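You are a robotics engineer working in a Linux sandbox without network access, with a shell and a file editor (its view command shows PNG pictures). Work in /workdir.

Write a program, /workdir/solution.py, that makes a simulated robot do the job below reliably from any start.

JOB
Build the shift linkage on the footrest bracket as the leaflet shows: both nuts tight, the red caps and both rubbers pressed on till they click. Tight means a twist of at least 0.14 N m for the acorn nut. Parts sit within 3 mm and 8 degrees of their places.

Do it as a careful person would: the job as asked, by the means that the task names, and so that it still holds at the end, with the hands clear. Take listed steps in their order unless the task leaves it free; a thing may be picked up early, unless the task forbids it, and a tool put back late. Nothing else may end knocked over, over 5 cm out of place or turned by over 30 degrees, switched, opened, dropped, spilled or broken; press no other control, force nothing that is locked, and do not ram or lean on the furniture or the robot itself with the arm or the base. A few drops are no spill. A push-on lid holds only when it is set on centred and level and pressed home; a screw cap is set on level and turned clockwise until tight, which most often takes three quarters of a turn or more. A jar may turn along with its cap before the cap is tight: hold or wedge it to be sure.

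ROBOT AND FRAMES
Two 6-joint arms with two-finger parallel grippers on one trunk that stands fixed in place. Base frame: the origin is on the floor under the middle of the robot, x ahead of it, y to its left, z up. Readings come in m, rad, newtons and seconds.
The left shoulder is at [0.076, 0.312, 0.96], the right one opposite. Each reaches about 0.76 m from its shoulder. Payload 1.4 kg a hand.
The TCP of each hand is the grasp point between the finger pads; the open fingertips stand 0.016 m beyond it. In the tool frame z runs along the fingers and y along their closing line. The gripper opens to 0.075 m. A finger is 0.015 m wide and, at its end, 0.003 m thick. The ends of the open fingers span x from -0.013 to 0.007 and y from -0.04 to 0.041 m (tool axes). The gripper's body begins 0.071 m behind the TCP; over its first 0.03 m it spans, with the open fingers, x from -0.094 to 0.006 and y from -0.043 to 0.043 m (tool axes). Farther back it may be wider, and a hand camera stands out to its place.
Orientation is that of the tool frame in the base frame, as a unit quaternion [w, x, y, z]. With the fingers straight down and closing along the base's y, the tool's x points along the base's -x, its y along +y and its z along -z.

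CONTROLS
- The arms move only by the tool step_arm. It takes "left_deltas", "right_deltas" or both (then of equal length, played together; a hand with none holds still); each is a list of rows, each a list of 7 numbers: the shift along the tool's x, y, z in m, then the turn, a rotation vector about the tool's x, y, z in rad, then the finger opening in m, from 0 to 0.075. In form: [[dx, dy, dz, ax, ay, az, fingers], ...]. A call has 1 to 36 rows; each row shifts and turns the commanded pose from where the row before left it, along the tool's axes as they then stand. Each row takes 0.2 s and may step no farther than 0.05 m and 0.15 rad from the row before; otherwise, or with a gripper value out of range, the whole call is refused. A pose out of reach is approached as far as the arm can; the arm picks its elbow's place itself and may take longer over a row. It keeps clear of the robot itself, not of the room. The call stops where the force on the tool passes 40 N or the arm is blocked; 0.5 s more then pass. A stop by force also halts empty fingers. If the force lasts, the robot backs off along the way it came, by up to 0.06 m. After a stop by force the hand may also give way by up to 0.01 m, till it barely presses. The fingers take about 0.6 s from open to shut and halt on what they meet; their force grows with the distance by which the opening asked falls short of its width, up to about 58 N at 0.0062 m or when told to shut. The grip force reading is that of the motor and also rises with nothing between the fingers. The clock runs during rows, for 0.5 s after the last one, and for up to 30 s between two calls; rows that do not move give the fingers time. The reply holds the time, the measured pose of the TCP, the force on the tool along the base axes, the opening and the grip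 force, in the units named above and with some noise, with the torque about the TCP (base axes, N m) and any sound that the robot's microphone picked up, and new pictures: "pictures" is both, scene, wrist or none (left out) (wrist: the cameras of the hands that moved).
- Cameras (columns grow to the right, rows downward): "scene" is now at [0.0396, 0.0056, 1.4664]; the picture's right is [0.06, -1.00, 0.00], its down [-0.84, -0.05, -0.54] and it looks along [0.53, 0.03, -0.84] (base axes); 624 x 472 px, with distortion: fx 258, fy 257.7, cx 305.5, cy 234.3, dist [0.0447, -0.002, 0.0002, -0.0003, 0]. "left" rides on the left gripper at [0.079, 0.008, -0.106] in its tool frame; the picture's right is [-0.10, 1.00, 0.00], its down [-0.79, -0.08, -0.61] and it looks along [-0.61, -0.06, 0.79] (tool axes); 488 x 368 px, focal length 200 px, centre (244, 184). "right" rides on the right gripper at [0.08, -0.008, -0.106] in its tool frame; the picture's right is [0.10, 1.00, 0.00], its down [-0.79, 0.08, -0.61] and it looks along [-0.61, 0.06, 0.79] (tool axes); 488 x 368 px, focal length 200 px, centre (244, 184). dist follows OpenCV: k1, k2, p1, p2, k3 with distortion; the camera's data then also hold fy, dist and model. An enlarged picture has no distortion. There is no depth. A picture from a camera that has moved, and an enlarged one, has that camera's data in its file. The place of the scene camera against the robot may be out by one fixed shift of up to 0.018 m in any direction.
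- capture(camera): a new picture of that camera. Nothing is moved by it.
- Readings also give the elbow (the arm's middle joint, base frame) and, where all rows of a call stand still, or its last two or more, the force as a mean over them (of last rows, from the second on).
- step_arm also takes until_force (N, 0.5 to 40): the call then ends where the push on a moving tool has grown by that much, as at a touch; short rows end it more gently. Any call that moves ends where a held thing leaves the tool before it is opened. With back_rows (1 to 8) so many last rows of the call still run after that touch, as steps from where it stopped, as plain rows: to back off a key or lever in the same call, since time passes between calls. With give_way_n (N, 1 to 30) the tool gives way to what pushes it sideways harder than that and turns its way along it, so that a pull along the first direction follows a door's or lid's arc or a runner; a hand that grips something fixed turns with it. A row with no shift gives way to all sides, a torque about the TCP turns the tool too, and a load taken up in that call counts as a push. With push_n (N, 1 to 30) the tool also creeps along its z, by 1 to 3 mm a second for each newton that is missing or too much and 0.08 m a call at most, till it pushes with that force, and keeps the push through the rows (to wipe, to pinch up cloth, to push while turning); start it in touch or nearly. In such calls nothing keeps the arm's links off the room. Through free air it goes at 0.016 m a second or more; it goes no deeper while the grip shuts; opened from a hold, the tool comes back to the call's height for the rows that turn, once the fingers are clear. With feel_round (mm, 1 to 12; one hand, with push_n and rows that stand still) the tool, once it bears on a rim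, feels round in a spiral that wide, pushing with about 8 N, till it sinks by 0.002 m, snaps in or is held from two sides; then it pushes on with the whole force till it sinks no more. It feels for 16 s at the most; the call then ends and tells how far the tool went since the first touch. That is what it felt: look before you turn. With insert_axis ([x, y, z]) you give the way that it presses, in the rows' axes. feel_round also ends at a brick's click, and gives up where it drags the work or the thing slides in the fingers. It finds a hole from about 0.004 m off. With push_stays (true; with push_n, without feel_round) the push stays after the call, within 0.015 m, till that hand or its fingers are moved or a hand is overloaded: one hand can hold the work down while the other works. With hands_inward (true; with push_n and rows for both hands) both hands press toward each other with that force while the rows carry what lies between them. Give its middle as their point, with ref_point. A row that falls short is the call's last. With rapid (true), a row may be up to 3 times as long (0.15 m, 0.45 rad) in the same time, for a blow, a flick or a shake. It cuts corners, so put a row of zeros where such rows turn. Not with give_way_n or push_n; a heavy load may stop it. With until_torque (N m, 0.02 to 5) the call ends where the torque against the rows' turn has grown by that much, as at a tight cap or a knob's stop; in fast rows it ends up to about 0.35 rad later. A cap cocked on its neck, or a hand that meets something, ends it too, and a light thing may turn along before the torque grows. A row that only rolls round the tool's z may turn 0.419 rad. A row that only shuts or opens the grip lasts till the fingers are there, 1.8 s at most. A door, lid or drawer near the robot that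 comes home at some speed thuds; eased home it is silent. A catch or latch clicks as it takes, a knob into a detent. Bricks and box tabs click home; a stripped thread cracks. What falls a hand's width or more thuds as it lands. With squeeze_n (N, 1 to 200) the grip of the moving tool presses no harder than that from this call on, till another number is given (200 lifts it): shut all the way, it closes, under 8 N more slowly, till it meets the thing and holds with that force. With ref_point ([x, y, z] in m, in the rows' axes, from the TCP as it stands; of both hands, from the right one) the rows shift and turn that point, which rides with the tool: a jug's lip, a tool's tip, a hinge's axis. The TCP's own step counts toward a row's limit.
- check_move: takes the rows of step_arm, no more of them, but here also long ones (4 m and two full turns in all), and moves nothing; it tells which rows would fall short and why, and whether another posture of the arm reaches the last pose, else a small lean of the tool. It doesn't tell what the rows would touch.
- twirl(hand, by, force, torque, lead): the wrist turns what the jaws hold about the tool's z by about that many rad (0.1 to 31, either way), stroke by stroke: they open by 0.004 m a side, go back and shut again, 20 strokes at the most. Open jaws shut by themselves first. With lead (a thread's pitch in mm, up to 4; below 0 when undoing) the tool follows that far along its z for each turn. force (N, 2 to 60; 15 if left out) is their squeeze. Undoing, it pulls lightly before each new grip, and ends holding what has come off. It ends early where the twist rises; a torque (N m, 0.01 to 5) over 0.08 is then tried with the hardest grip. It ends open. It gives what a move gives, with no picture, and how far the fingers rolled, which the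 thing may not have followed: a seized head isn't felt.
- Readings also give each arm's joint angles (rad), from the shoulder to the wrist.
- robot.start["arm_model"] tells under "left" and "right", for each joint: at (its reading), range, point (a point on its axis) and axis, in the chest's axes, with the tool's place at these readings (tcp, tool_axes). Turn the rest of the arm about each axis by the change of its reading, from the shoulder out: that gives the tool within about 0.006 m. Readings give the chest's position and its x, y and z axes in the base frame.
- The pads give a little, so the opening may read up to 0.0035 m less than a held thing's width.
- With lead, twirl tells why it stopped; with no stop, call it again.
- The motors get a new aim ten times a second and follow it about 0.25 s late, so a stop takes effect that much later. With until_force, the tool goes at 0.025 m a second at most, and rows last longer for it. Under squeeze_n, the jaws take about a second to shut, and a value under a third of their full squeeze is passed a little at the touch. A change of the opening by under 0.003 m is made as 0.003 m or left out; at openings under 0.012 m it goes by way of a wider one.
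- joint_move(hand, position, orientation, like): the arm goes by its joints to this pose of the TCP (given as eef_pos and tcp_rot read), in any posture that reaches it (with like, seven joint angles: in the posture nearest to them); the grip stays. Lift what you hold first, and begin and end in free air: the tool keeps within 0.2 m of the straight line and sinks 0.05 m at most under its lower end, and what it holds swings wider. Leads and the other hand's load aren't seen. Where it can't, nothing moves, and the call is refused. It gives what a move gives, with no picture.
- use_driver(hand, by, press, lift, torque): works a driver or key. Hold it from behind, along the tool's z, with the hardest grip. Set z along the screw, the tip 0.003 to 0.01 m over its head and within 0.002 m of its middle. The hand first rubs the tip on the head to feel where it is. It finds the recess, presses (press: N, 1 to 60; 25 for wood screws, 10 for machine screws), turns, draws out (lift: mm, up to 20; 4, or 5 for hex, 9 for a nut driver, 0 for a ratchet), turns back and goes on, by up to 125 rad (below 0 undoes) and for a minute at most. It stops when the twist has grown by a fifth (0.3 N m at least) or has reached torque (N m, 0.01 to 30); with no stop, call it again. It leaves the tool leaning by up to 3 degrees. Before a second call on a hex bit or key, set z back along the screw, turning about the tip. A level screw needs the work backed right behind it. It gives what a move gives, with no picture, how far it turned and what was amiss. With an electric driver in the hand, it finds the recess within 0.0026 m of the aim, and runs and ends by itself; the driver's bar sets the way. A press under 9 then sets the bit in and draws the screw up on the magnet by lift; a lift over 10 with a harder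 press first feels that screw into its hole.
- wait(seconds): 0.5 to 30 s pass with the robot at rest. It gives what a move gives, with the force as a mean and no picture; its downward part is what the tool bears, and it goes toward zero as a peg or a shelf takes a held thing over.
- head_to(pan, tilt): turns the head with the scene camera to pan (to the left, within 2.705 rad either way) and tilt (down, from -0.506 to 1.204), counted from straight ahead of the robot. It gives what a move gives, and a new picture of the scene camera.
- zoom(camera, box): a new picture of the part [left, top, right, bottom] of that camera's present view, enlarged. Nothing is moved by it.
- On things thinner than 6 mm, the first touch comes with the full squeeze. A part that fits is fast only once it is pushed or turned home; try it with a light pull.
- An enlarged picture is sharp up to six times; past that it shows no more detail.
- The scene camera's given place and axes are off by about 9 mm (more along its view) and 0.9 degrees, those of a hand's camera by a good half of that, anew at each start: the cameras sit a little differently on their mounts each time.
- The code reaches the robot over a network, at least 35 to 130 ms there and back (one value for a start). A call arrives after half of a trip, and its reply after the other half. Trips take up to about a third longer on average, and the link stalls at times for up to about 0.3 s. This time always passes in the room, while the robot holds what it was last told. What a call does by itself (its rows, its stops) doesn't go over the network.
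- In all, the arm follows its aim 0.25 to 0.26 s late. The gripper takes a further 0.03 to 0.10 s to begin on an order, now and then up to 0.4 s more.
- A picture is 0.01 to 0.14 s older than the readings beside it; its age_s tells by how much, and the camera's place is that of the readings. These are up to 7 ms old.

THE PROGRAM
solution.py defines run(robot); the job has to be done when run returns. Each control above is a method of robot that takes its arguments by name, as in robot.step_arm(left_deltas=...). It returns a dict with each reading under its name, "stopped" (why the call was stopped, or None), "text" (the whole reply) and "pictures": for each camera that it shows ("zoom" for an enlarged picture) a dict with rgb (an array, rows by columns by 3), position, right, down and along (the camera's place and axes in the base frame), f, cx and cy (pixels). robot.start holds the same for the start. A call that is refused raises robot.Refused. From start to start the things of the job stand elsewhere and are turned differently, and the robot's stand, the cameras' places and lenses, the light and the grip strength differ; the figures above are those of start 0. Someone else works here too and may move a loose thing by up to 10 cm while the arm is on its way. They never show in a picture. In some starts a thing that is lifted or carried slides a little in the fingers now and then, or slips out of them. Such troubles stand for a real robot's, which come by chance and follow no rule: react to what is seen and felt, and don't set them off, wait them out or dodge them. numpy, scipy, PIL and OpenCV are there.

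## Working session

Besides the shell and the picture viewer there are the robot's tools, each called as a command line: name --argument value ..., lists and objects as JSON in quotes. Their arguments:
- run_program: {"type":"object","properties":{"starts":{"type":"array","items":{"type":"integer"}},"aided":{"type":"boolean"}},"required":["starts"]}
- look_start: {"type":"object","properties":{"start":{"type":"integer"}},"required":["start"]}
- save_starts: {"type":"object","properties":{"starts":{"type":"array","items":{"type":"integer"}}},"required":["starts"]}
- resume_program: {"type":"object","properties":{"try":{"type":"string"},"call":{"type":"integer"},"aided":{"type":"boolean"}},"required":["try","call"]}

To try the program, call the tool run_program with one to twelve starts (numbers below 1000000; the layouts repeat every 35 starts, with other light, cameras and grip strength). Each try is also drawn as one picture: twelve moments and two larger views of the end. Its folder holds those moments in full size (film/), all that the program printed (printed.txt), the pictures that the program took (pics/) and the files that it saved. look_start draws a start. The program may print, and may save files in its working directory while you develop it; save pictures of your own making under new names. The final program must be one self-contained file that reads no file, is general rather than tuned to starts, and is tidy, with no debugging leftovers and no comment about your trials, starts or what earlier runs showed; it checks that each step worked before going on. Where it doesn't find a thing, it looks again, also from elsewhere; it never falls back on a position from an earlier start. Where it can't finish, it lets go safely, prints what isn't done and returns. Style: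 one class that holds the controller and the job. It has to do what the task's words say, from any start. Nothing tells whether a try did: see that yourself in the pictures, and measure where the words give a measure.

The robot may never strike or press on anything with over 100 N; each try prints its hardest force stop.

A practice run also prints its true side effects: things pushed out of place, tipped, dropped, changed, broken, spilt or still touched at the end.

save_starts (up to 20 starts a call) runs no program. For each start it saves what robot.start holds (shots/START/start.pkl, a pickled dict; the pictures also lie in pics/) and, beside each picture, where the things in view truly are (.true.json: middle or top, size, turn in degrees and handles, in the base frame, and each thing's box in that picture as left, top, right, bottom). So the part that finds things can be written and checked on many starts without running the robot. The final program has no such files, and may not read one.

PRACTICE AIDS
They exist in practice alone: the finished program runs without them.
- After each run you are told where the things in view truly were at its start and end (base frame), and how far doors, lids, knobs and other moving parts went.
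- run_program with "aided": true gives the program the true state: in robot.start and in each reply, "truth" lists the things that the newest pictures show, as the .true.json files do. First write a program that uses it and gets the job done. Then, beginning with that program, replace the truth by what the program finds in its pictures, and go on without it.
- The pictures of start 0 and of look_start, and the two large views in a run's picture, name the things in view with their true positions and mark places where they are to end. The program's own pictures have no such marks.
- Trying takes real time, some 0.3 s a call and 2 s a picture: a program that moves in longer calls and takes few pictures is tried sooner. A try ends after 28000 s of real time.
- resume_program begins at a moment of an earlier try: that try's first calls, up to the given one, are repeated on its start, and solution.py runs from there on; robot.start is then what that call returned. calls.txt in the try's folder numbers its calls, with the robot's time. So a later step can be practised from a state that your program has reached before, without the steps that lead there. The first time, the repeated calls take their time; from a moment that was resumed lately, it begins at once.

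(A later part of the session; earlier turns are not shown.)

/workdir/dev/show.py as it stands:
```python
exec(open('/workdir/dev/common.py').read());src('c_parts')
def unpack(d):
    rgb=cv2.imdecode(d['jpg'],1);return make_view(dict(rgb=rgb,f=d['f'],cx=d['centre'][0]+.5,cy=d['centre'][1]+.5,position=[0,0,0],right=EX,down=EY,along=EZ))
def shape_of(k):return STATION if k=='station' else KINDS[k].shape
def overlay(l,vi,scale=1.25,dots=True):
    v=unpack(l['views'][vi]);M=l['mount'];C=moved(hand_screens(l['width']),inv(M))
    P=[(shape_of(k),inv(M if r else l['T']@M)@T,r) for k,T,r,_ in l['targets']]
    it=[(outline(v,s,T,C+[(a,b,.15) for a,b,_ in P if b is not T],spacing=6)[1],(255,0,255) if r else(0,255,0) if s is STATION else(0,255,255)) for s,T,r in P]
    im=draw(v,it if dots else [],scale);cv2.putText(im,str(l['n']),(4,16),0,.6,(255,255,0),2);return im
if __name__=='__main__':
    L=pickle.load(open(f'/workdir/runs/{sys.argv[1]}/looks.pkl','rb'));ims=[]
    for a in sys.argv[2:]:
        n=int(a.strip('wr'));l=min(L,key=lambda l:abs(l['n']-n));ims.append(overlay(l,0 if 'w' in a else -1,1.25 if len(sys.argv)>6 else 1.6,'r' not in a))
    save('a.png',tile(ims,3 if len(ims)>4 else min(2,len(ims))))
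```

run_program --starts '[39,41,47,48,49,50,51,52,54,81]' --aided true

```text
start 39: the program ran to its end; ended at 2157 s after 1970 calls; force stops 0; side effects: none; picture: runs/053_start39/film.png
truly, at the start (base frame, m): pivot bushing middle [0.412, 0.253, 0.752], turned -70.0 degrees; shift lever middle [0.576, 0.347, 0.768], turned -98.0 degrees; thrust washer middle [0.44, 0.335, 0.759], turned -90.0 degrees; shift arm middle [0.534, -0.153, 0.76], turned 113.0 degrees; shift rod middle [0.635, 0.07, 0.764], turned -90.0 degrees; acorn nut middle [0.541, 0.251, 0.753], turned 63.0 degrees; acorn nut middle [0.398, -0.266, 0.749], turned -85.0 degrees; rod retaining cap middle [0.699, 0.328, 0.747], turned 138.0 degrees; rod retaining cap middle [0.554, -0.238, 0.751], turned -89.0 degrees; small toe rubber middle [0.413, -0.139, 0.754], turned -178.0 degrees; large foot peg rubber middle [0.609, -0.21, 0.76], turned 83.0 degrees; washer rest middle [0.44, 0.335, 0.751], turned -90.0 degrees; lock spring middle [0.487, -0.46, 0.756], turned -90.0 degrees; adjuster nut middle [0.486, -0.38, 0.752], turned -90.0 degrees; release parts board middle [0.523, -0.45, 0.75], turned -90.0 degrees; outer release ramp middle [0.543, -0.505, 0.752], turned -90.0 degrees
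truly, at the end (base frame, m): shift lever middle [0.525, 0.11, 0.798], turned -89.0 degrees; thrust washer middle [0.51, 0.12, 0.787], turned 168.0 degrees; shift arm middle [0.491, -0.02, 0.786], turned -88.0 degrees; shift rod middle [0.455, 0.049, 0.787], turned -82.0 degrees; acorn nut middle [0.51, 0.12, 0.798], turned -37.0 degrees; acorn nut middle [0.51, -0.02, 0.798], turned -98.0 degrees; rod retaining cap middle [0.465, 0.119, 0.802], turned 136.0 degrees; rod retaining cap middle [0.465, -0.021, 0.801], turned -177.0 degrees; small toe rubber middle [0.586, 0.091, 0.806], turned 169.0 degrees; large foot peg rubber middle [0.535, 0.18, 0.814], turned 106.0 degrees; lock spring middle [0.487, -0.46, 0.756], turned -90.0 degrees; washer rest middle [0.44, 0.335, 0.751], turned -90.0 degrees; adjuster nut middle [0.486, -0.38, 0.752], turned -90.0 degrees; release parts board middle [0.523, -0.45, 0.75], turned -90.0 degrees; outer release ramp middle [0.543, -0.505, 0.752], turned -90.0 degrees; inner release ramp middle [0.547, -0.406, 0.752], turned 65.0 degrees
1097 rod: an eye of the rod has missed its pin
1970 The shift linkage is built.
4024s real 397s cpu

start 41: the program ran to its end; ended at 2097 s after 1817 calls; force stops 0; side effects: none; picture: runs/053_start41/film.png
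truly, at the start (base frame, m): pivot bushing middle [0.444, 0.342, 0.752], turned -16.0 degrees; shift lever middle [0.562, 0.271, 0.768], turned -105.0 degrees; thrust washer middle [0.44, 0.285, 0.759], turned -90.0 degrees; shift arm middle [0.483, -0.159, 0.76], turned 1.0 degrees; shift rod middle [0.635, 0.02, 0.764], turned -90.0 degrees; acorn nut middle [0.475, 0.192, 0.753], turned 123.0 degrees; acorn nut middle [0.461, -0.317, 0.749], turned -27.0 degrees; rod retaining cap middle [0.515, -0.343, 0.747], turned -32.0 degrees; small toe rubber middle [0.663, -0.154, 0.754], turned 122.0 degrees; large foot peg rubber middle [0.645, -0.252, 0.76], turned -30.0 degrees; washer rest middle [0.44, 0.285, 0.751], turned -90.0 degrees; lock spring middle [0.487, -0.51, 0.756], turned -90.0 degrees; adjuster nut middle [0.486, -0.43, 0.752], turned -90.0 degrees; release parts board middle [0.523, -0.5, 0.75], turned -90.0 degrees; inner release ramp middle [0.547, -0.456, 0.752], turned 65.0 degrees; outer release ramp middle [0.543, -0.555, 0.752], turned -90.0 degrees
truly, at the end (base frame, m): shift lever middle [0.526, 0.061, 0.798], turned -87.0 degrees; thrust washer middle [0.51, 0.07, 0.787], turned 143.0 degrees; shift arm middle [0.492, -0.071, 0.786], turned -88.0 degrees; shift rod middle [0.465, -0.002, 0.79], turned -90.0 degrees; acorn nut middle [0.51, 0.069, 0.798], turned 89.0 degrees; acorn nut middle [0.51, -0.071, 0.798], turned -40.0 degrees; rod retaining cap middle [0.466, 0.068, 0.802], turned -146.0 degrees; rod retaining cap middle [0.465, -0.072, 0.801], turned 180.0 degrees; small toe rubber middle [0.587, 0.043, 0.806], turned 167.0 degrees; large foot peg rubber middle [0.535, 0.129, 0.814], turned 106.0 degrees; lock spring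 middle [0.487, -0.51, 0.756], turned -90.0 degrees; adjuster nut middle [0.486, -0.43, 0.752], turned -90.0 degrees; release parts board middle [0.523, -0.5, 0.75], turned -90.0 degrees; washer rest middle [0.44, 0.285, 0.751], turned -91.0 degrees; outer release ramp middle [0.543, -0.555, 0.752], turned -90.0 degrees; inner release ramp middle [0.547, -0.456, 0.752], turned 65.0 degrees
600 shaft nut: the nut is not where it was seen
1037 rod: an eye of the rod has missed its pin
1817 The shift linkage is built.
3807s real 388s cpu

start 47: the program ran to its end; ended at 1929 s after 1699 calls; force stops 0; side effects: none; picture: runs/053_start47/film.png
truly, at the start (base frame, m): pivot bushing middle [0.325, 0.397, 0.748], turned -38.0 degrees; shift lever middle [0.505, 0.412, 0.768], turned 125.0 degrees; thrust washer middle [0.39, 0.385, 0.759], turned -90.0 degrees; shift arm middle [0.497, -0.069, 0.76], turned 58.0 degrees; shift rod middle [0.585, 0.12, 0.764], turned -90.0 degrees; acorn nut middle [0.45, 0.32, 0.753], turned -90.0 degrees; acorn nut middle [0.457, -0.257, 0.749], turned -7.0 degrees; rod retaining cap middle [0.512, -0.227, 0.747], turned 107.0 degrees; small toe rubber middle [0.616, -0.079, 0.755], turned 141.0 degrees; large foot peg rubber middle [0.479, -0.179, 0.76], turned 95.0 degrees; washer rest middle [0.39, 0.385, 0.751], turned -90.0 degrees; lock spring middle [0.437, -0.41, 0.756], turned -90.0 degrees; adjuster nut middle [0.436, -0.33, 0.752], turned -90.0 degrees; release parts board middle [0.473, -0.4, 0.75], turned -90.0 degrees; outer release ramp middle [0.493, -0.455, 0.752], turned -90.0 degrees; inner release ramp middle [0.497, -0.356, 0.752], turned 65.0 degrees
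truly, at the end (base frame, m): shift lever middle [0.476, 0.16, 0.798], turned -88.0 degrees; thrust washer middle [0.46, 0.17, 0.787], turned 146.0 degrees; shift arm middle [0.442, 0.029, 0.786], turned -87.0 degrees; shift rod middle [0.415, 0.098, 0.79], turned -90.0 degrees; acorn nut middle [0.46, 0.17, 0.798], turned -155.0 degrees; acorn nut middle [0.46, 0.03, 0.798], turned 159.0 degrees; rod retaining cap middle [0.416, 0.168, 0.802], turned -124.0 degrees; rod retaining cap middle [0.415, 0.028, 0.801], turned 21.0 degrees; small toe rubber middle [0.537, 0.143, 0.806], turned 169.0 degrees; large foot peg rubber middle [0.485, 0.23, 0.814], turned 14.0 degrees; washer rest middle [0.39, 0.385, 0.751], turned -90.0 degrees; lock spring middle [0.437, -0.41, 0.756], turned -90.0 degrees; outer release ramp middle [0.493, -0.455, 0.752], turned -90.0 degrees; adjuster nut middle [0.436, -0.33, 0.752], turned -90.0 degrees; release parts board middle [0.473, -0.4, 0.75], turned -90.0 degrees; inner release ramp middle [0.497, -0.356, 0.752], turned 65.0 degrees
1699 The shift linkage is built.
3453s real 344s cpu

start 48: the program ran to its end; ended at 1677 s after 1458 calls; force stops 0; side effects: none; picture: runs/053_start48/film.png
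truly, at the start (base frame, m): pivot bushing middle [0.308, 0.259, 0.752], turned 74.0 degrees; shift lever middle [0.462, 0.321, 0.768], turned -105.0 degrees; thrust washer middle [0.34, 0.335, 0.759], turned -90.0 degrees; shift arm middle [0.522, -0.095, 0.76], turned 67.0 degrees; shift rod middle [0.535, 0.07, 0.764], turned -90.0 degrees; acorn nut middle [0.4, 0.27, 0.753], turned -90.0 degrees; acorn nut middle [0.359, -0.27, 0.749], turned 172.0 degrees; rod retaining cap middle [0.579, 0.241, 0.751], turned 13.0 degrees; rod retaining cap middle [0.427, -0.19, 0.751], turned 154.0 degrees; small toe rubber middle [0.575, -0.156, 0.754], turned -176.0 degrees; large foot peg rubber middle [0.568, -0.228, 0.787], turned 90.0 degrees; lock spring middle [0.387, -0.46, 0.756], turned -90.0 degrees; adjuster nut middle [0.386, -0.38, 0.752], turned -90.0 degrees; release parts board middle [0.423, -0.45, 0.75], turned -90.0 degrees; outer release ramp middle [0.443, -0.505, 0.752], turned -90.0 degrees; inner release ramp middle [0.447, -0.406, 0.752], turned 65.0 degrees
truly, at the end (base frame, m): shift lever middle [0.425, 0.111, 0.798], turned -88.0 degrees; thrust washer middle [0.41, 0.121, 0.787], turned -107.0 degrees; shift arm middle [0.391, -0.02, 0.786], turned -89.0 degrees; shift rod middle [0.365, 0.049, 0.79], turned -90.0 degrees; acorn nut middle [0.41, 0.12, 0.798], turned -126.0 degrees; acorn nut middle [0.41, -0.02, 0.798], turned -143.0 degrees; rod retaining cap middle [0.365, 0.119, 0.802], turned 12.0 degrees; rod retaining cap middle [0.365, -0.021, 0.801], turned 155.0 degrees; small toe rubber middle [0.486, 0.093, 0.806], turned -179.0 degrees; large foot peg rubber middle [0.435, 0.18, 0.814], turned 139.0 degrees; lock spring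 middle [0.387, -0.46, 0.756], turned -90.0 degrees; adjuster nut middle [0.386, -0.38, 0.752], turned -90.0 degrees; washer rest middle [0.34, 0.335, 0.751], turned -90.0 degrees; release parts board middle [0.423, -0.45, 0.75], turned -90.0 degrees; outer release ramp middle [0.443, -0.505, 0.752], turned -90.0 degrees; inner release ramp middle [0.447, -0.406, 0.752], turned 65.0 degrees
62 bushing: the bushing is not where it was seen
1458 The shift linkage is built.
3044s real 303s cpu

start 49: the program ran to its end; ended at 1499 s after 1335 calls; force stops 0; side effects: none; picture: runs/053_start49/film.png
truly, at the start (base frame, m): pivot bushing middle [0.321, 0.287, 0.748], turned 18.0 degrees; shift lever middle [0.507, 0.377, 0.768], turned -70.0 degrees; thrust washer middle [0.39, 0.335, 0.759], turned -90.0 degrees; shift arm middle [0.479, -0.139, 0.76], turned -92.0 degrees; shift rod middle [0.585, 0.07, 0.764], turned -90.0 degrees; acorn nut middle [0.513, 0.246, 0.753], turned 177.0 degrees; acorn nut middle [0.444, -0.289, 0.749], turned -16.0 degrees; rod retaining cap middle [0.626, 0.248, 0.751], turned -168.0 degrees; rod retaining cap middle [0.435, -0.187, 0.751], turned -128.0 degrees; small toe rubber middle [0.57, -0.11, 0.765], turned -90.0 degrees; large foot peg rubber middle [0.574, -0.213, 0.76], turned -96.0 degrees; lock spring middle [0.437, -0.46, 0.756], turned -90.0 degrees; adjuster nut middle [0.436, -0.38, 0.752], turned -90.0 degrees; release parts board middle [0.473, -0.45, 0.75], turned -90.0 degrees; footrest bracket middle [0.465, 0.08, 0.797], turned -90.0 degrees; inner release ramp middle [0.497, -0.406, 0.752], turned 65.0 degrees
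truly, at the end (base frame, m): shift lever middle [0.476, 0.11, 0.798], turned -90.0 degrees; thrust washer middle [0.46, 0.121, 0.787], turned 155.0 degrees; shift arm middle [0.442, -0.02, 0.786], turned -91.0 degrees; shift rod middle [0.415, 0.05, 0.79], turned -90.0 degrees; acorn nut middle [0.461, 0.12, 0.798], turned 83.0 degrees; acorn nut middle [0.46, -0.02, 0.798], turned 96.0 degrees; rod retaining cap middle [0.416, 0.12, 0.802], turned -170.0 degrees; rod retaining cap middle [0.415, -0.02, 0.801], turned -22.0 degrees; small toe rubber middle [0.536, 0.09, 0.806], turned -47.0 degrees; large foot peg rubber middle [0.486, 0.18, 0.814], turned 123.0 degrees; lock spring middle [0.437, -0.46, 0.756], turned -90.0 degrees; adjuster nut middle [0.436, -0.38, 0.752], turned -90.0 degrees; washer rest middle [0.39, 0.335, 0.751], turned -90.0 degrees; release parts board middle [0.473, -0.45, 0.75], turned -90.0 degrees; outer release ramp middle [0.493, -0.505, 0.752], turned -90.0 degrees; inner release ramp middle [0.497, -0.406, 0.752], turned 65.0 degrees
1335 The shift linkage is built.
2589s real 261s cpu

start 50: the program ran to its end; ended at 1681 s after 1489 calls; force stops 0; side effects: none; picture: runs/053_start50/film.png
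truly, at the start (base frame, m): pivot bushing middle [0.374, 0.183, 0.752], turned 115.0 degrees; shift lever middle [0.527, 0.252, 0.768], turned 106.0 degrees; thrust washer middle [0.39, 0.235, 0.759], turned -90.0 degrees; shift arm middle [0.374, -0.217, 0.76], turned 53.0 degrees; shift rod middle [0.585, -0.03, 0.764], turned -90.0 degrees; acorn nut middle [0.429, 0.163, 0.753], turned -94.0 degrees; acorn nut middle [0.551, -0.335, 0.753], turned -17.0 degrees; rod retaining cap middle [0.625, 0.197, 0.751], turned -111.0 degrees; rod retaining cap middle [0.59, -0.368, 0.747], turned -169.0 degrees; small toe rubber middle [0.522, -0.245, 0.754], turned -120.0 degrees; large foot peg rubber middle [0.6, -0.274, 0.76], turned 166.0 degrees; washer rest middle [0.39, 0.235, 0.751], turned -90.0 degrees; adjuster nut middle [0.436, -0.48, 0.752], turned -90.0 degrees; lock spring middle [0.437, -0.56, 0.756], turned -90.0 degrees; release parts board middle [0.473, -0.55, 0.75], turned -90.0 degrees; tappet middle [0.585, 0.476, 0.768], turned -90.0 degrees
truly, at the end (base frame, m): shift lever middle [0.475, 0.01, 0.798], turned -91.0 degrees; thrust washer middle [0.46, 0.02, 0.787], turned 137.0 degrees; shift arm middle [0.441, -0.12, 0.786], turned -91.0 degrees; shift rod middle [0.415, -0.049, 0.79], turned -90.0 degrees; acorn nut middle [0.46, 0.02, 0.798], turned 128.0 degrees; acorn nut middle [0.46, -0.12, 0.798], turned 63.0 degrees; rod retaining cap middle [0.415, 0.021, 0.802], turned -114.0 degrees; rod retaining cap middle [0.415, -0.119, 0.801], turned -109.0 degrees; small toe rubber middle [0.535, -0.012, 0.806], turned -167.0 degrees; large foot peg rubber middle [0.485, 0.08, 0.814], turned 121.0 degrees; adjuster nut middle [0.436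, -0.48, 0.752], turned -90.0 degrees; lock spring middle [0.437, -0.56, 0.756], turned -90.0 degrees; release parts board middle [0.473, -0.55, 0.75], turned -90.0 degrees; inner release ramp middle [0.497, -0.506, 0.752], turned 65.0 degrees; outer release ramp middle [0.493, -0.605, 0.752], turned -90.0 degrees; washer rest middle [0.39, 0.235, 0.751], turned -90.0 degrees
376 shift arm: the fingers did not shut on the arm
1489 The shift linkage is built.
3034s real 287s cpu

start 51: the program ran to its end; ended at 1350 s after 1196 calls; force stops 0; side effects: none; picture: runs/053_start51/film.png
truly, at the start (base frame, m): pivot bushing middle [0.458, 0.526, 0.748], turned -47.0 degrees; shift lever middle [0.512, 0.421, 0.768], turned -105.0 degrees; thrust washer middle [0.39, 0.435, 0.759], turned -90.0 degrees; shift arm middle [0.403, -0.028, 0.76], turned -65.0 degrees; shift rod middle [0.585, 0.17, 0.764], turned -90.0 degrees; acorn nut middle [0.447, 0.35, 0.753], turned -139.0 degrees; acorn nut middle [0.36, -0.165, 0.749], turned -111.0 degrees; small toe rubber middle [0.532, -0.05, 0.754], turned 92.0 degrees; large foot peg rubber middle [0.439, -0.097, 0.76], turned -106.0 degrees; lock spring middle [0.437, -0.36, 0.756], turned -90.0 degrees; footrest bracket middle [0.465, 0.18, 0.797], turned -90.0 degrees; adjuster nut middle [0.436, -0.28, 0.752], turned -90.0 degrees; blue job tray middle [0.49, 0.18, 0.746], turned -90.0 degrees; release parts board middle [0.473, -0.35, 0.75], turned -90.0 degrees; outer release ramp middle [0.493, -0.405, 0.752], turned -90.0 degrees; inner release ramp middle [0.497, -0.306, 0.752], turned 65.0 degrees
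truly, at the end (base frame, m): shift lever middle [0.476, 0.211, 0.798], turned -87.0 degrees; thrust washer middle [0.46, 0.22, 0.787], turned 163.0 degrees; shift arm middle [0.442, 0.079, 0.786], turned -88.0 degrees; shift rod middle [0.415, 0.148, 0.789], turned -90.0 degrees; acorn nut middle [0.46, 0.22, 0.798], turned 84.0 degrees; acorn nut middle [0.46, 0.08, 0.798], turned -38.0 degrees; rod retaining cap middle [0.415, 0.217, 0.801], turned -143.0 degrees; rod retaining cap middle [0.648, -0.075, 0.747], turned 107.0 degrees; small toe rubber middle [0.532, -0.05, 0.754], turned 92.0 degrees; large foot peg rubber middle [0.504, -0.094, 0.76], turned -105.0 degrees; washer rest middle [0.39, 0.435, 0.751], turned -90.0 degrees; lock spring middle [0.437, -0.36, 0.756], turned -90.0 degrees; outer release ramp middle [0.493, -0.405, 0.752], turned -90.0 degrees; release parts board middle [0.473, -0.35, 0.75], turned -90.0 degrees; adjuster nut middle [0.436, -0.28, 0.752], turned -90.0 degrees; inner release ramp middle [0.497, -0.306, 0.752], turned 65.0 degrees
1092 shift arm's cap: no grip brings the cap to its place
1100 shift arm's cap: no grip brings the cap to its place
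1108 shift arm's cap: no grip brings the cap to its place
1116 shift arm's cap: no grip brings the cap to its place
1124 shift arm's cap: no grip brings the cap to its place
1132 shift arm's cap: no grip brings the cap to its place
1140 shift arm's cap: no grip brings the cap to its place
1148 shift arm's cap: no grip brings the cap to its place
1156 shift arm's cap: no grip brings the cap to its place
1164 shift arm's cap: no grip brings the cap to its place
1172 shift arm's cap: no grip brings the cap to its place
1180 shift arm's cap: no grip brings the cap to its place
1188 shift arm's cap: no grip brings the cap to its place
1196 shift arm's cap: no grip brings the cap to its place
1196 the shift arm's cap is given up
1196 Not done: shift arm's cap, peg rubber, toe rubber
2199s real 245s cpu

start 52: the program ran to its end; ended at 1816 s after 1715 calls; force stops 0; side effects: none; picture: runs/053_start52/film.png
truly, at the start (base frame, m): pivot bushing middle [0.435, 0.343, 0.752], turned -111.0 degrees; shift lever middle [0.57, 0.318, 0.768], turned 124.0 degrees; thrust washer middle [0.44, 0.285, 0.759], turned -90.0 degrees; shift arm middle [0.622, -0.141, 0.76], turned 10.0 degrees; shift rod middle [0.635, 0.02, 0.764], turned -90.0 degrees; acorn nut middle [0.542, 0.192, 0.753], turned -107.0 degrees; acorn nut middle [0.507, -0.327, 0.749], turned 86.0 degrees; rod retaining cap middle [0.666, 0.216, 0.751], turned 21.0 degrees; rod retaining cap middle [0.415, -0.248, 0.751], turned 58.0 degrees; small toe rubber middle [0.675, -0.157, 0.754], turned -180.0 degrees; large foot peg rubber middle [0.423, -0.329, 0.756], turned 79.0 degrees; adjuster nut middle [0.486, -0.43, 0.752], turned -90.0 degrees; washer rest middle [0.44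, 0.285, 0.751], turned -90.0 degrees; footrest bracket middle [0.515, 0.03, 0.797], turned -90.0 degrees; blue job tray middle [0.54, 0.03, 0.746], turned -90.0 degrees; inner release ramp middle [0.547, -0.456, 0.752], turned 65.0 degrees
truly, at the end (base frame, m): shift lever middle [0.527, 0.06, 0.798], turned -90.0 degrees; thrust washer middle [0.511, 0.07, 0.787], turned 52.0 degrees; shift arm middle [0.493, -0.07, 0.786], turned -90.0 degrees; shift rod middle [0.467, 0.0, 0.79], turned -90.0 degrees; acorn nut middle [0.512, 0.07, 0.798], turned 143.0 degrees; acorn nut middle [0.511, -0.07, 0.798], turned 143.0 degrees; rod retaining cap middle [0.467, 0.07, 0.802], turned 34.0 degrees; rod retaining cap middle [0.466, -0.07, 0.801], turned -13.0 degrees; small toe rubber middle [0.587, 0.04, 0.806], turned 165.0 degrees; large foot peg rubber middle [0.537, 0.13, 0.814], turned -4.0 degrees; lock spring middle [0.487, -0.51, 0.756], turned -90.0 degrees; adjuster nut middle [0.486, -0.43, 0.752], turned -90.0 degrees; washer rest middle [0.441, 0.285, 0.751], turned -90.0 degrees; release parts board middle [0.523, -0.5, 0.75], turned -90.0 degrees; outer release ramp middle [0.543, -0.555, 0.752], turned -90.0 degrees; inner release ramp middle [0.547, -0.456, 0.752], turned 65.0 degrees
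1715 The shift linkage is built.
3343s real 340s cpu

start 54: the program ran to its end; ended at 1732 s after 1580 calls; force stops 0; side effects: none; picture: runs/053_start54/film.png
truly, at the start (base frame, m): pivot bushing middle [0.39, 0.17, 0.752], turned -90.0 degrees; shift lever middle [0.502, 0.262, 0.768], turned 124.0 degrees; thrust washer middle [0.39, 0.235, 0.759], turned -90.0 degrees; shift arm middle [0.477, -0.226, 0.76], turned 44.0 degrees; shift rod middle [0.585, -0.03, 0.764], turned -90.0 degrees; acorn nut middle [0.459, 0.146, 0.753], turned 48.0 degrees; acorn nut middle [0.58, -0.289, 0.753], turned -124.0 degrees; rod retaining cap middle [0.658, 0.192, 0.747], turned 44.0 degrees; rod retaining cap middle [0.359, -0.36, 0.747], turned 143.0 degrees; small toe rubber middle [0.376, -0.225, 0.754], turned -25.0 degrees; large foot peg rubber middle [0.512, -0.316, 0.76], turned 88.0 degrees; washer rest middle [0.39, 0.235, 0.751], turned -90.0 degrees; footrest bracket middle [0.465, -0.02, 0.797], turned -90.0 degrees; adjuster nut middle [0.436, -0.48, 0.752], turned -90.0 degrees; blue job tray middle [0.49, -0.02, 0.746], turned -90.0 degrees; tappet middle [0.585, 0.476, 0.768], turned -90.0 degrees
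truly, at the end (base frame, m): shift lever middle [0.475, 0.01, 0.798], turned -90.0 degrees; thrust washer middle [0.46, 0.02, 0.787], turned 135.0 degrees; shift arm middle [0.442, -0.119, 0.786], turned -90.0 degrees; shift rod middle [0.415, -0.05, 0.79], turned -90.0 degrees; acorn nut middle [0.46, 0.02, 0.798], turned -97.0 degrees; acorn nut middle [0.46, -0.12, 0.798], turned -158.0 degrees; rod retaining cap middle [0.415, 0.02, 0.802], turned 61.0 degrees; rod retaining cap middle [0.415, -0.119, 0.801], turned -114.0 degrees; small toe rubber middle [0.535, -0.01, 0.806], turned 179.0 degrees; large foot peg rubber middle [0.485, 0.08, 0.814], turned 86.0 degrees; adjuster nut middle [0.436, -0.48, 0.752], turned -90.0 degrees; lock spring middle [0.437, -0.56, 0.756], turned -90.0 degrees; release parts board middle [0.473, -0.55, 0.75], turned -90.0 degrees; inner release ramp middle [0.497, -0.506, 0.752], turned 65.0 degrees; outer release ramp middle [0.493, -0.605, 0.752], turned -90.0 degrees; washer rest middle [0.39, 0.235, 0.751], turned -90.0 degrees
1580 The shift linkage is built.
3025s real 310s cpu

start 81: the program ran to its end; ended at 2657 s after 2813 calls; force stops 0; side effects: none; picture: runs/053_start81/film.png
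truly, at the start (base frame, m): pivot bushing middle [0.531, 0.378, 0.752], turned -177.0 degrees; shift lever middle [0.505, 0.477, 0.768], turned 104.0 degrees; thrust washer middle [0.39, 0.435, 0.759], turned -90.0 degrees; shift arm middle [0.477, -0.061, 0.76], turned -50.0 degrees; shift rod middle [0.585, 0.17, 0.764], turned -90.0 degrees; acorn nut middle [0.473, 0.348, 0.753], turned -172.0 degrees; acorn nut middle [0.595, -0.071, 0.753], turned -51.0 degrees; small toe rubber middle [0.583, 0.008, 0.754], turned 87.0 degrees; large foot peg rubber middle [0.412, -0.214, 0.756], turned 102.0 degrees; footrest bracket middle [0.465, 0.18, 0.797], turned -90.0 degrees; lock spring middle [0.437, -0.36, 0.756], turned -90.0 degrees; blue job tray middle [0.49, 0.18, 0.746], turned -90.0 degrees; adjuster nut middle [0.436, -0.28, 0.752], turned -90.0 degrees; outer release ramp middle [0.493, -0.405, 0.752], turned -90.0 degrees; release parts board middle [0.473, -0.35, 0.75], turned -90.0 degrees; inner release ramp middle [0.497, -0.306, 0.752], turned 65.0 degrees
truly, at the end (base frame, m): shift lever middle [0.47, 0.21, 0.798], turned -94.0 degrees; shift arm middle [0.437, 0.081, 0.786], turned -90.0 degrees; shift rod middle [0.58, 0.157, 0.755], turned -62.0 degrees; acorn nut middle [0.456, 0.221, 0.798], turned 85.0 degrees; acorn nut middle [0.456, 0.081, 0.798], turned -25.0 degrees; rod retaining cap middle [0.611, -0.115, 0.751], turned 135.0 degrees; small toe rubber middle [0.58, 0.009, 0.754], turned 87.0 degrees; large foot peg rubber middle [0.412, -0.214, 0.756], turned 102.0 degrees; washer rest middle [0.388, 0.436, 0.751], turned -90.0 degrees; lock spring middle [0.437, -0.36, 0.756], turned -90.0 degrees; outer release ramp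 middle [0.493, -0.405, 0.752], turned -90.0 degrees; release parts board middle [0.473, -0.35, 0.75], turned -90.0 degrees; adjuster nut middle [0.436, -0.28, 0.752], turned -90.0 degrees; inner release ramp middle [0.497, -0.306, 0.752], turned 65.0 degrees; footrest bracket middle [0.461, 0.181, 0.797], turned -90.0 degrees
582 washer: the washer does not go on
1483 rod: an eye of the rod has missed its pin
2007 rod: the rod does not go on
2422 rod: an eye of the rod has missed its pin
2494 rod: no grip brings the rod to its place
2509 rod: the rod is not where it was seen
2544 rod: the rod is not where it was seen
2579 rod: the rod is not where it was seen
2620 rod: the rod is not where it was seen
2656 rod: the rod is not where it was seen
2710 rod: the rod is not where it was seen
2757 rod: no rod is in sight
2811 rod: the rod is not where it was seen
2811 the rod is given up
2813 Not done: rod, lever's cap, shift arm's cap, peg rubber, toe rubber
5828s real 685s cpu
```

```bash
cd /workdir; rm -rf runs/*/pics; python3 dev/st.py 053 | grep -E "start|rod"; grep -n "PICK rod\|PLACE rod\|BUILT rod" runs/053_start39/log.txt | cut -c1-210
```

```text
053_start39
  964 rod    l d from  120, -10 pick  47 place  86 taps 2 far  1.0 side  0.4 z -0.1 rod: an eye of the rod has missed its pin
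 1176 rod    l d from  119,  -7 pick  46 place 133 taps 3 far -2.1 side  2.7 z -1.0 
053_start41
  873 rod    l d from  120, -10 pick  23 place 141 taps 3 far -1.5 side -0.4 z  1.3 rod: an eye of the rod has missed its pin
 1097 rod    l d from  122, -11 pick  35 place  68 taps 2 far  0.2 side  0.4 z  0.0 
053_start47
  915 rod    l d from  120, -10 pick  38 place  85 taps 2 far  0.3 side  0.6 z  0.2 
053_start48
  819 rod    l d from  120, -10 pick  22 place  71 taps 2 far  0.3 side  0.3 z  0.9 
053_start49
  810 rod    l d from  120, -10 pick  35 place  75 taps 2 far  0.1 side  0.2 z  0.8 
053_start50
  895 rod    l d from  120, -10 pick  20 place  74 taps 2 far  0.2 side -0.3 z -0.4 
053_start51
  830 rod    l d from  120, -11 pick  31 place  65 taps 2 far  0.1 side  0.5 z  1.3 
053_start52
  980 rod    l d from  120, -10 pick  39 place  73 taps 2 far  0.0 side -0.5 z -0.7 
053_start54
  924 rod    l d from  121, -10 pick  33 place  91 taps 2 far  1.9 side  0.6 z -1.9 
053_start81
 1360 rod    l d from  120, -10 pick  23 place 100 taps 3 far -0.1 side  0.4 z  1.1 rod: an eye of the rod has missed its pin
 1527 rod    l d from  120, -11 pick  33 place 447 taps 8 far  1.0 side  1.2 z  0.0 rod: the rod does not go on
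 2041 rod    l d from  115, -20 pick  37 place 344 taps 6 far -0.4 side  2.2 z  1.7 rod: an eye of the rod has missed its pin
 2502 rod    l d from   95, -18 pick   0 place   0 taps 0  rod: the rod is not where it was seen
 2537 rod    l d from  167, 231 pick   0 place   0 taps 0  rod: the rod is not where it was seen
 2572 rod    l d from  166, 209 pick   0 place   0 taps 0  rod: the rod is not where it was seen
 2607 rod    l d from  121,-277 pick   0 place   0 taps 0  rod: the rod is not where it was seen
 2649 rod    l d from  166, 232 pick   0 place   0 taps 0  rod: the rod is not where it was seen
 2703 rod    l d from  139, 320 pick   0 place   0 taps 0  rod: the rod is not where it was seen
 2803 rod    l d from -160,-294 pick   0 place   0 taps 0  rod: the rod is not where it was seen
775: 964 PICK rod left cost 1.47 direct from [120.1 -10.4 16.1] z [4.9 -1.7 -8.5] x [0.8 9.9 -1.5] place z [5.0 -1.5 -8.5] x [0.3 9.9 -1.5] open 21.2
812:1011 PLACE rod
934:1176 PICK rod left cost 2.7 direct from [119.0 -6.8 16.0] z [6.1 -3.4 -7.2] x [2.2 9.4 -2.6] place z [6.2 -3.1 -7.2] x [1.7 9.5 -2.6] open 21.2
969:1222 PLACE rod
1069:1355 BUILT rod 0.45 [4.1 0.1 -0.0 -0.0 -0.0 -2.5] True
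```

```bash
cd /workdir; python3 dev/lk.py 053_start39 1005 1100 s | cut -c1-170| sed 's/sc0\.//'; grep -n "lv " runs/053_start39/log.txt | awk '$2>1005 && $2<1100' | sed 's/.* lv \([^ ]*\).*/\1/' | tr '\n' ' '
```

```text
1005 dz  F  73 tcp[] aim 9.5 built 0.00 0.68 0.00 0.00 0.00 0.00 lv 2.7/3.1 rod 0.57 at [120.5 -10.3 16.1] -0.0
1008 dz 0 {'squeeze_n': 45} F -1 1 2 w5.8/53 75 tcp[115.2 -25.6 29.3] aim 8.1 built 0.00 0.58 0.00 0.00 0.00 0.00 lv 1.9/3.1 rod 0.56 at [120.2 -9.9 16.0] 0.1
1011 dz 25 F -1 -0 0 w5.8/54 74 h0.52 [109.8 -4.4 17.6] t[2.5 -1.5] y0.1 sl[0.1 -0.1 0.7 -0.1 0.1 -0.2] T [110 -4 22] t3 y0
1011 PLACE rod
1014 dz 63 F 0 0 0 w5.8/54 83 h0.62 [-52.0 -29.9 78.4] t[1.1 1.9] y2.5 sl[-0.5 0.1 1.5 -0.1 -1.8 -0.3] T [-53 -29 83] t1 y3
1022 dz -11,-1,-1,-1,-1,-1 F -0 -0 0 w5.8/54 76 h0.63 [-50.1 -33.0 67.2] t[0.3 4.7] y-0.4 sl[-0.5 0.1 1.6 -0.1 -1.8 -0.3] T [-51 -32 71] t3 y0
1025 dz -3 F 0 -0 -1 w5.8/54 76 h0.63 [-50.3 -32.9 66.1] t[0.1 4.8] y-0.3 sl[-0.6 0.1 1.6 -0.1 -1.9 -0.3] T [-51 -32 70] t3 y0
1028 dz -3 F 0 -0 0 w5.8/54 77 h0.67 [-50.2 -32.4 63.1] t[0.2 4.8] y-0.1 sl[-0.6 0.1 1.6 -0.1 -2.0 -0.3] T [-51 -31 67] t3 y1
1031 dz -3 F -1 2 -2 w5.8/54 75 h0.62 [-48.5 -32.1 60.3] t[-0.1 4.4] y0.1 sl[-0.6 0.1 1.6 -0.1 -2.0 -0.3] T [-49 -31 65] t2 y1
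1034 dz -2 F -1 1 -0 w5.8/54 75 h0.59 [-47.8 -32.7 59.1] t[-0.3 4.5] y0.1 sl[-0.6 0.1 1.7 -0.1 -2.0 -0.3] T [-49 -32 63] t2 y1
1037 dz -2 F 2 -2 -1 w5.8/54 76 h0.67 [-48.0 -33.0 57.1] t[-0.3 4.8] y0.0 sl[-0.7 0.1 1.7 -0.1 -2.1 -0.3] T [-49 -32 61] t2 y1
1037 TAP 4 True [1.9 -0.3 -6.6]
1045 dz -1,0,0,0,0,0 F 0 0 -1 w5.8/53 74 h0.65 [-48.2 -33.2 56.5] t[-0.3 4.6] y-0.2 sl[-0.7 0.1 1.8 -0.1 -2.4 -0.3] T [-49 -32 61] t2 y1
1052 dz -0,-0,-1,-1,-0 F 1 0 -1 w5.8/54 76 h0.67 [-48.6 -33.2 57.4] t[0 4.6] y-0.7 sl[-0.8 0.1 2.0 -0.1 -3.1 -0.3] T [-50 -32 62] t2 y0
1056 dz 0,0 F 2 1 -0 w5.8/54 78 h0.68 [-48.7 -33.3 57.9] t[-0.2 5.1] y-1.0 sl[-0.9 0.2 2.3 -0.1 -3.9 -0.3] T [-50 -32 62] t2 y0
1059 dz 0 F 2 -0 -0 w5.8/54 72 h0.66 [-50.2 -32.6 59.7] t[-0.1 4.3] y-0.6 sl[-0.9 0.2 2.3 -0.1 -3.9 -0.3] T [-52 -31 64] t1 y0
1062 dz -2 F 1 0 0 w5.8/54 69 h0.64 [-53.6 -29.0 58.4] t[-0.1 3.3] y0.3 sl[-0.9 0.2 2.3 -0.1 -3.8 -0.3] T [-54 -28 63] t0 y1
1065 dz -2 F -1 0 1 w5.8/54 74 h0.60 [-51.5 -30.5 58.1] t[-0.1 2.2] y1.0 sl[-0.8 0.1 2.1 -0.1 -3.2 -0.3] T [-52 -29 63] t1 y2
1068 dz -2 F -1 1 1 w5.8/54 71 h0.63 [-50.5 -31.5 57.7] t[0.2 2.0] y1.0 sl[-0.8 0.1 2.1 -0.1 -3.3 -0.3] T [-52 -30 62] t1 y2
1071 dz -2 F -1 0 2 w5.8/54 72 h0.62 [-50.7 -31.7 56.5] t[0 1.2] y0.5 sl[-0.8 0.1 2.1 -0.1 -3.0 -0.3] T [-52 -31 61] t2 y1
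1074 dz -2 F -1 -1 2 w5.8/54 74 h0.60 [-50.6 -31.7 54.2] t[-0.1 -0.3] y0.7 sl[-0.8 0.1 1.7 -0.1 -1.9 -0.3] T [-52 -31 59] t3 y2
1074 TAP 4 True [0.1 0.7 -3.9]
1077 dz -4 F -1 1 3 w5.8/54 73 h0.59 [-50.4 -32.0 51.8] t[-0.3 -2.1] y0.8 sl[-0.8 0.2 1.4 -0.1 -0.9 -0.2] T [-52 -31 57] t5 y2
1080 dz -4 F 0 -0 4 w5.8/53 74 h0.55 [-50.2 -32.2 50.2] t[-0.6 -3.3] y0.9 sl[-0.9 0.4 1.1 -0.1 0.3 -0.2] T [-52 -32 55] t6 y2
1083 dz -3 F -4 1 7 w5.8/54 72 h0.61 [-50.3 -32.1 49.9] t[-0.8 -4.7] y1.4 sl[-0.8 0.3 0.3 -0.1 2.6 -0.2] T [-52 -32 54] t6 y2
1086 dz -8 F -3 2 7 w5.8/54 71 h0.57 [-50.4 -32.0 49.5] t[-0.5 -5.2] y2.0 sl[-0.8 0.4 -0.7 -0.1 6.0 -0.1] T [-52 -32 54] t7 y2
1089 dz -8 F -0 -0 8 w5.8/54 71 h0.53 [-50.4 -32.0 49.5] t[-0.1 -6.0] y2.5 sl[-0.8 0.4 -1.9 -0.1 9.5 -0.1] T [-52 -32 54] t7 y2
1092 dz -9 F -0 0 10 w5.8/54 68 h0.55 [-50.0 -32.2 48.9] t[0.1 -4.9] y2.1 sl[-0.9 0.5 -2.5 -0.1 11.5 -0.1] T [-52 -32 55] t7 y2
1095 dz -9 F -3 3 11 w5.8/54 67 h0.50 [-50.0 -32.3 48.7] t[0 -5.6] y2.6 sl[-1.0 0.6 -3.7 -0.1 15.3 -0.1] T [-52 -32 55] t7 y2
1097 dz  F -3 3 11 w5.8/54 67 h0.50 [-50.0 -32.3 48.7] t[0 -5.6] y2.6 sl[-1.0 0.6 -3.7 -0.1 15.3 -0.1] T [-52 -32 55] t7 y2
1097 SAID rod: an eye of the rod has missed its pin
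```

```bash
cd /workdir; python3 dev/lk.py 053_start39 1215 1360 s | cut -c1-170| sed 's/sc0\.//'; grep -n "lv " runs/053_start39/log.txt | awk '$2>1215 && $2<1360' | sed 's/.* lv \([^ ]*\).*/\1/' | tr '\n' ' '
```

```text
1216 dz  F  77 tcp[] aim 10.7 built 0.00 0.76 0.00 0.00 0.00 0.00 lv 4.4/3.3 rod 0.60 at [119.7 -8.7 15.1] 0.1
1219 dz 0 {'squeeze_n': 45} F -1 0 1 w5.8/44 76 tcp[111.4 -39.6 29.3] aim 8.7 built 0.00 0.77 0.00 0.00 0.00 0.00 lv 4.3/3.3 rod 0.51 at [119.3 -6.6 16.0] -0.3
1222 dz 25 F 2 -2 -2 w5.8/45 78 h0.64 [110.3 -1.8 20.5] t[2.0 -1.2] y-0.7 sl[-0.1 -0.1 -0.8 0 -0.2 0.5] T [111 -2 24] t3 y0
1222 PLACE rod
1225 dz 62 F 1 -0 -2 w5.8/44 68 h0.79 [-52.3 -24.1 78.4] t[1.1 2.6] y1.3 sl[2.6 0 1.5 0.2 -3.5 -0.4] T [-54 -27 83] t1 y3
1229 dz -10,-7 F -0 0 0 w5.8/44 72 h0.75 [-50.6 -33.7 65.1] t[-0.3 5.0] y-0.0 sl[2.7 0 1.7 0.2 -3.8 -0.4] T [-52 -37 70] t2 y2
1232 dz -3 F -2 1 -2 w5.8/44 71 h0.75 [-51.7 -33.6 60.7] t[0 4.6] y-0.2 sl[2.7 0 1.7 0.2 -3.8 -0.4] T [-53 -36 65] t1 y2
1235 dz -3 F 1 -1 -1 w5.8/44 73 h0.82 [-50.7 -34.2 58.9] t[-0.1 4.9] y-0.8 sl[2.8 0 2.2 0.2 -4.5 -0.4] T [-52 -37 64] t1 y2
1238 dz -3 F -1 2 0 w5.8/44 72 h0.75 [-49.2 -34.6 58.9] t[-0.4 4.8] y-0.5 sl[2.7 0 2.0 0.2 -4.3 -0.4] T [-51 -37 64] t1 y2
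1241 dz -3 F 0 0 0 w5.8/44 68 h0.77 [-48.2 -34.5 58.1] t[-0.5 5.2] y-0.8 sl[2.8 0 2.5 0.2 -4.9 -0.4] T [-50 -37 64] t1 y2
1244 dz -6 F 1 1 1 w5.8/45 68 h0.78 [-47.6 -34.4 56.8] t[-0.4 5.4] y-0.9 sl[2.9 0 2.8 0.2 -5.4 -0.5] T [-50 -37 63] t0 y2
1244 TAP 4 True [3.5 -1.3 -7.5]
1252 dz 0,-0,-0,-0,-0,-0 F 3 -2 0 w5.8/44 70 h0.68 [-49.9 -32.7 58.0] t[-0.1 3.3] y1.1 sl[2.7 0 1.6 0.2 -3.6 -0.5] T [-51 -36 63] t1 y3
1260 dz -0,-0,0,0,0,0 F -2 1 1 w5.8/44 72 h0.74 [-51.5 -31.9 57.9] t[0.1 3.3] y-0.0 sl[2.7 0 1.4 0.2 -3.3 -0.5] T [-53 -35 63] t1 y2
1264 dz 0,0 F 0 -0 2 w5.8/44 71 h0.74 [-50.5 -32.6 57.5] t[0.1 3.8] y-0.5 sl[2.7 0 1.7 0.2 -3.8 -0.5] T [-52 -36 63] t1 y2
1267 dz -2 F -1 1 2 w5.8/44 68 h0.76 [-47.6 -34.6 57.3] t[-0.1 3.9] y-0.3 sl[2.7 0 1.7 0.2 -3.8 -0.5] T [-49 -37 63] t1 y2
1270 dz -2 F -0 -1 2 w5.8/44 69 h0.74 [-47.6 -34.6 57.3] t[-0.1 3.9] y-0.3 sl[2.7 0 1.8 0.2 -3.9 -0.5] T [-49 -38 63] t1 y2
1273 dz -7 F 1 -1 3 w5.8/44 69 h0.74 [-47.6 -34.6 57.3] t[-0.1 3.9] y-0.3 sl[2.7 0 1.7 0.2 -3.8 -0.5] T [-49 -38 63] t1 y2
1276 dz -7 F 1 -1 4 w5.8/44 68 h0.80 [-47.5 -34.5 56.9] t[-0.3 4.5] y-0.7 sl[2.8 -0.1 2.2 0.2 -4.6 -0.5] T [-50 -37 63] t1 y2
1279 dz -7 F 2 -1 4 w5.8/44 70 h0.81 [-47.9 -34.0 56.7] t[-0.5 4.8] y-0.8 sl[2.8 -0.1 2.4 0.2 -4.9 -0.5] T [-50 -37 63] t1 y2
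1282 dz -6 F 1 -2 5 w5.8/44 70 h0.72 [-48.8 -33.4 57.1] t[-0.4 4.3] y-0.3 sl[2.8 -0.1 2.0 0.2 -4.2 -0.5] T [-51 -36 63] t1 y2
1282 TAP 4 False [0.8 -0.6 4.5]
1286 dz 46,3 F 1 -2 -2 w5.8/45 72 h0.73 [-53.8 -35.7 55.6] t[0.8 5.2] y-0.1 sl[2.6 0.2 1.4 0.2 -4.0 -0.7] T [-58 -35 64] t2 y2
1294 dz -0,0,-1,-1,-1,-0 F 0 0 -1 w5.8/44 71 h0.79 [-49.9 -33.0 57.1] t[0.1 3.1] y0.7 sl[2.4 0.4 0.8 0.2 -2.6 -0.7] T [-54 -32 65] t2 y2
1300 dz -0,0,1,1 F 0 1 0 w5.8/44 71 h0.79 [-51.0 -31.6 55.0] t[0.4 3.7] y-0.2 sl[2.4 0.3 0.9 0.2 -2.7 -0.7] T [-55 -31 63] t2 y1
1303 dz 1 F -0 -0 0 w5.8/44 73 h0.79 [-50.4 -32.2 55.3] t[0.1 4.0] y-0.3 sl[2.4 0.3 1.0 0.2 -2.8 -0.7] T [-54 -31 64] t2 y1
1306 dz -2 F -1 1 1 w5.8/44 73 h0.79 [-48.1 -30.8 58.2] t[-0.2 3.3] y0.2 sl[2.4 0.3 1.1 0.2 -3.0 -0.7] T [-52 -30 67] t1 y2
1309 dz -7 F 1 -0 1 w5.8/44 71 h0.80 [-51.5 -30.2 54.7] t[0.4 2.9] y-0.0 sl[2.3 0.3 0.9 0.2 -2.7 -0.7] T [-55 -29 63] t2 y2
1312 dz -2 F -1 1 -1 w5.8/45 73 h0.80 [-50.3 -32.1 54.8] t[0.3 2.5] y0.0 sl[2.3 0.3 0.9 0.2 -2.7 -0.7] T [-54 -31 63] t2 y2
1315 dz -7 F 0 -1 0 w5.8/44 71 h0.79 [-49.7 -31.8 54.1] t[0.1 2.2] y0.3 sl[2.3 0.3 0.9 0.2 -2.7 -0.7] T [-53 -31 62] t2 y2
1318 dz -7 F 1 0 1 w5.8/44 72 h0.80 [-49.7 -31.9 54.1] t[0 2.0] y0.3 sl[2.3 0.2 0.8 0.2 -2.6 -0.7] T [-53 -31 62] t2 y2
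1321 dz -7 F 1 -1 1 w5.8/45 71 h0.80 [-49.2 -32.1 53.4] t[-0.1 2.0] y0.5 sl[2.3 0.3 0.8 0.2 -2.5 -0.7] T [-53 -31 62] t2 y2
1324 dz -7 F 2 -2 1 w5.8/44 72 h0.79 [-48.8 -32.0 52.7] t[-0.1 1.8] y0.2 sl[2.3 0.3 0.9 0.2 -2.6 -0.7] T [-53 -31 61] t2 y2
1327 dz -6 F 4 -2 2 w5.8/44 70 h0.79 [-48.6 -32.0 52.1] t[-0.4 1.3] y0.1 sl[2.3 0.3 0.8 0.2 -2.5 -0.7] T [-53 -31 60] t2 y2
1327 TAP 7 True [1.4 0.6 -4.1]
1330 dz -4 F 2 -1 2 w5.8/45 69 h0.80 [-48.2 -32.1 50.2] t[-0.4 1.0] y-0.5 sl[2.3 0.3 1.2 0.2 -3.1 -0.7] T [-53 -31 59] t3 y2
1333 dz -4 F 3 -2 4 w5.8/44 70 h0.76 [-47.9 -32.0 47.4] t[-0.6 0.1] y-0.9 sl[2.3 0.3 1.4 0.2 -3.5 -0.7] T [-53 -31 57] t5 y2
1336 dz -4 F 2 0 5 w5.8/45 70 h0.73 [-47.8 -32.2 45.3] t[-0.8 -0.1] y-1.2 sl[2.3 0.4 1.8 0.2 -4.0 -0.7] T [-53 -32 55] t6 y2
1339 dz -11 F 4 -1 3 w5.8/45 68 h0.72 [-47.9 -32.2 44.9] t[-0.4 -0.4] y-1.1 sl[2.3 0.4 1.8 0.2 -4.1 -0.7] T [-53 -32 55] t7 y2
1342 dz -11 F 2 -2 7 w5.8/44 66 h0.70 [-48.7 -32.4 44.0] t[-0.1 0.1] y-0.8 sl[2.3 0.4 2.0 0.2 -4.3 -0.7] T [-54 -32 55] t7 y3
1345 dz -11 F 3 -1 9 w5.8/45 57 h0.62 [-49.7 -32.4 43.8] t[0.1 0.3] y-0.2 sl[2.3 0.4 2.0 0.2 -4.4 -0.7] T [-57 -32 52] t5 y6
1348 dz -11 F 1 2 10 w5.8/44 70 h0.33 [-56.1 -31.6 41.4] t[1.2 -0.6] y6.0 sl[2.3 0.4 -1.2 0.2 0.6 -0.7] T [-59 -32 49] t4 y7
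1350 dz  F 1 2 10 w5.8/44 69 h0.66 [-57.2 -31.4 42.4] t[1.4 -2.5] y7.6 sl[2.2 0.2 -2.8 0.2 3.1 -0.7] T [-59 -32 49] t4 y7
1355 dz 83,0,31 F 1 0 -2 w15.7/0 65 tcp[-88.6 -71.5 91.0] aim 4.0 built 0.00 0.00 0.00 0.58 0.00 0.40 0.45 lv -6.3/3.3
1355 BUILT rod 0.45 [4.1 0.1 -0.0 -0.0 -0.0 -2.5] True
1355 STEP lever's cap cpu 262 sim 1574
```

```bash
cd /workdir; python3 dev/show.py 053_start39 1037w 1037 1095w 1342w 1342 1355w
```

```text
(no output)
```

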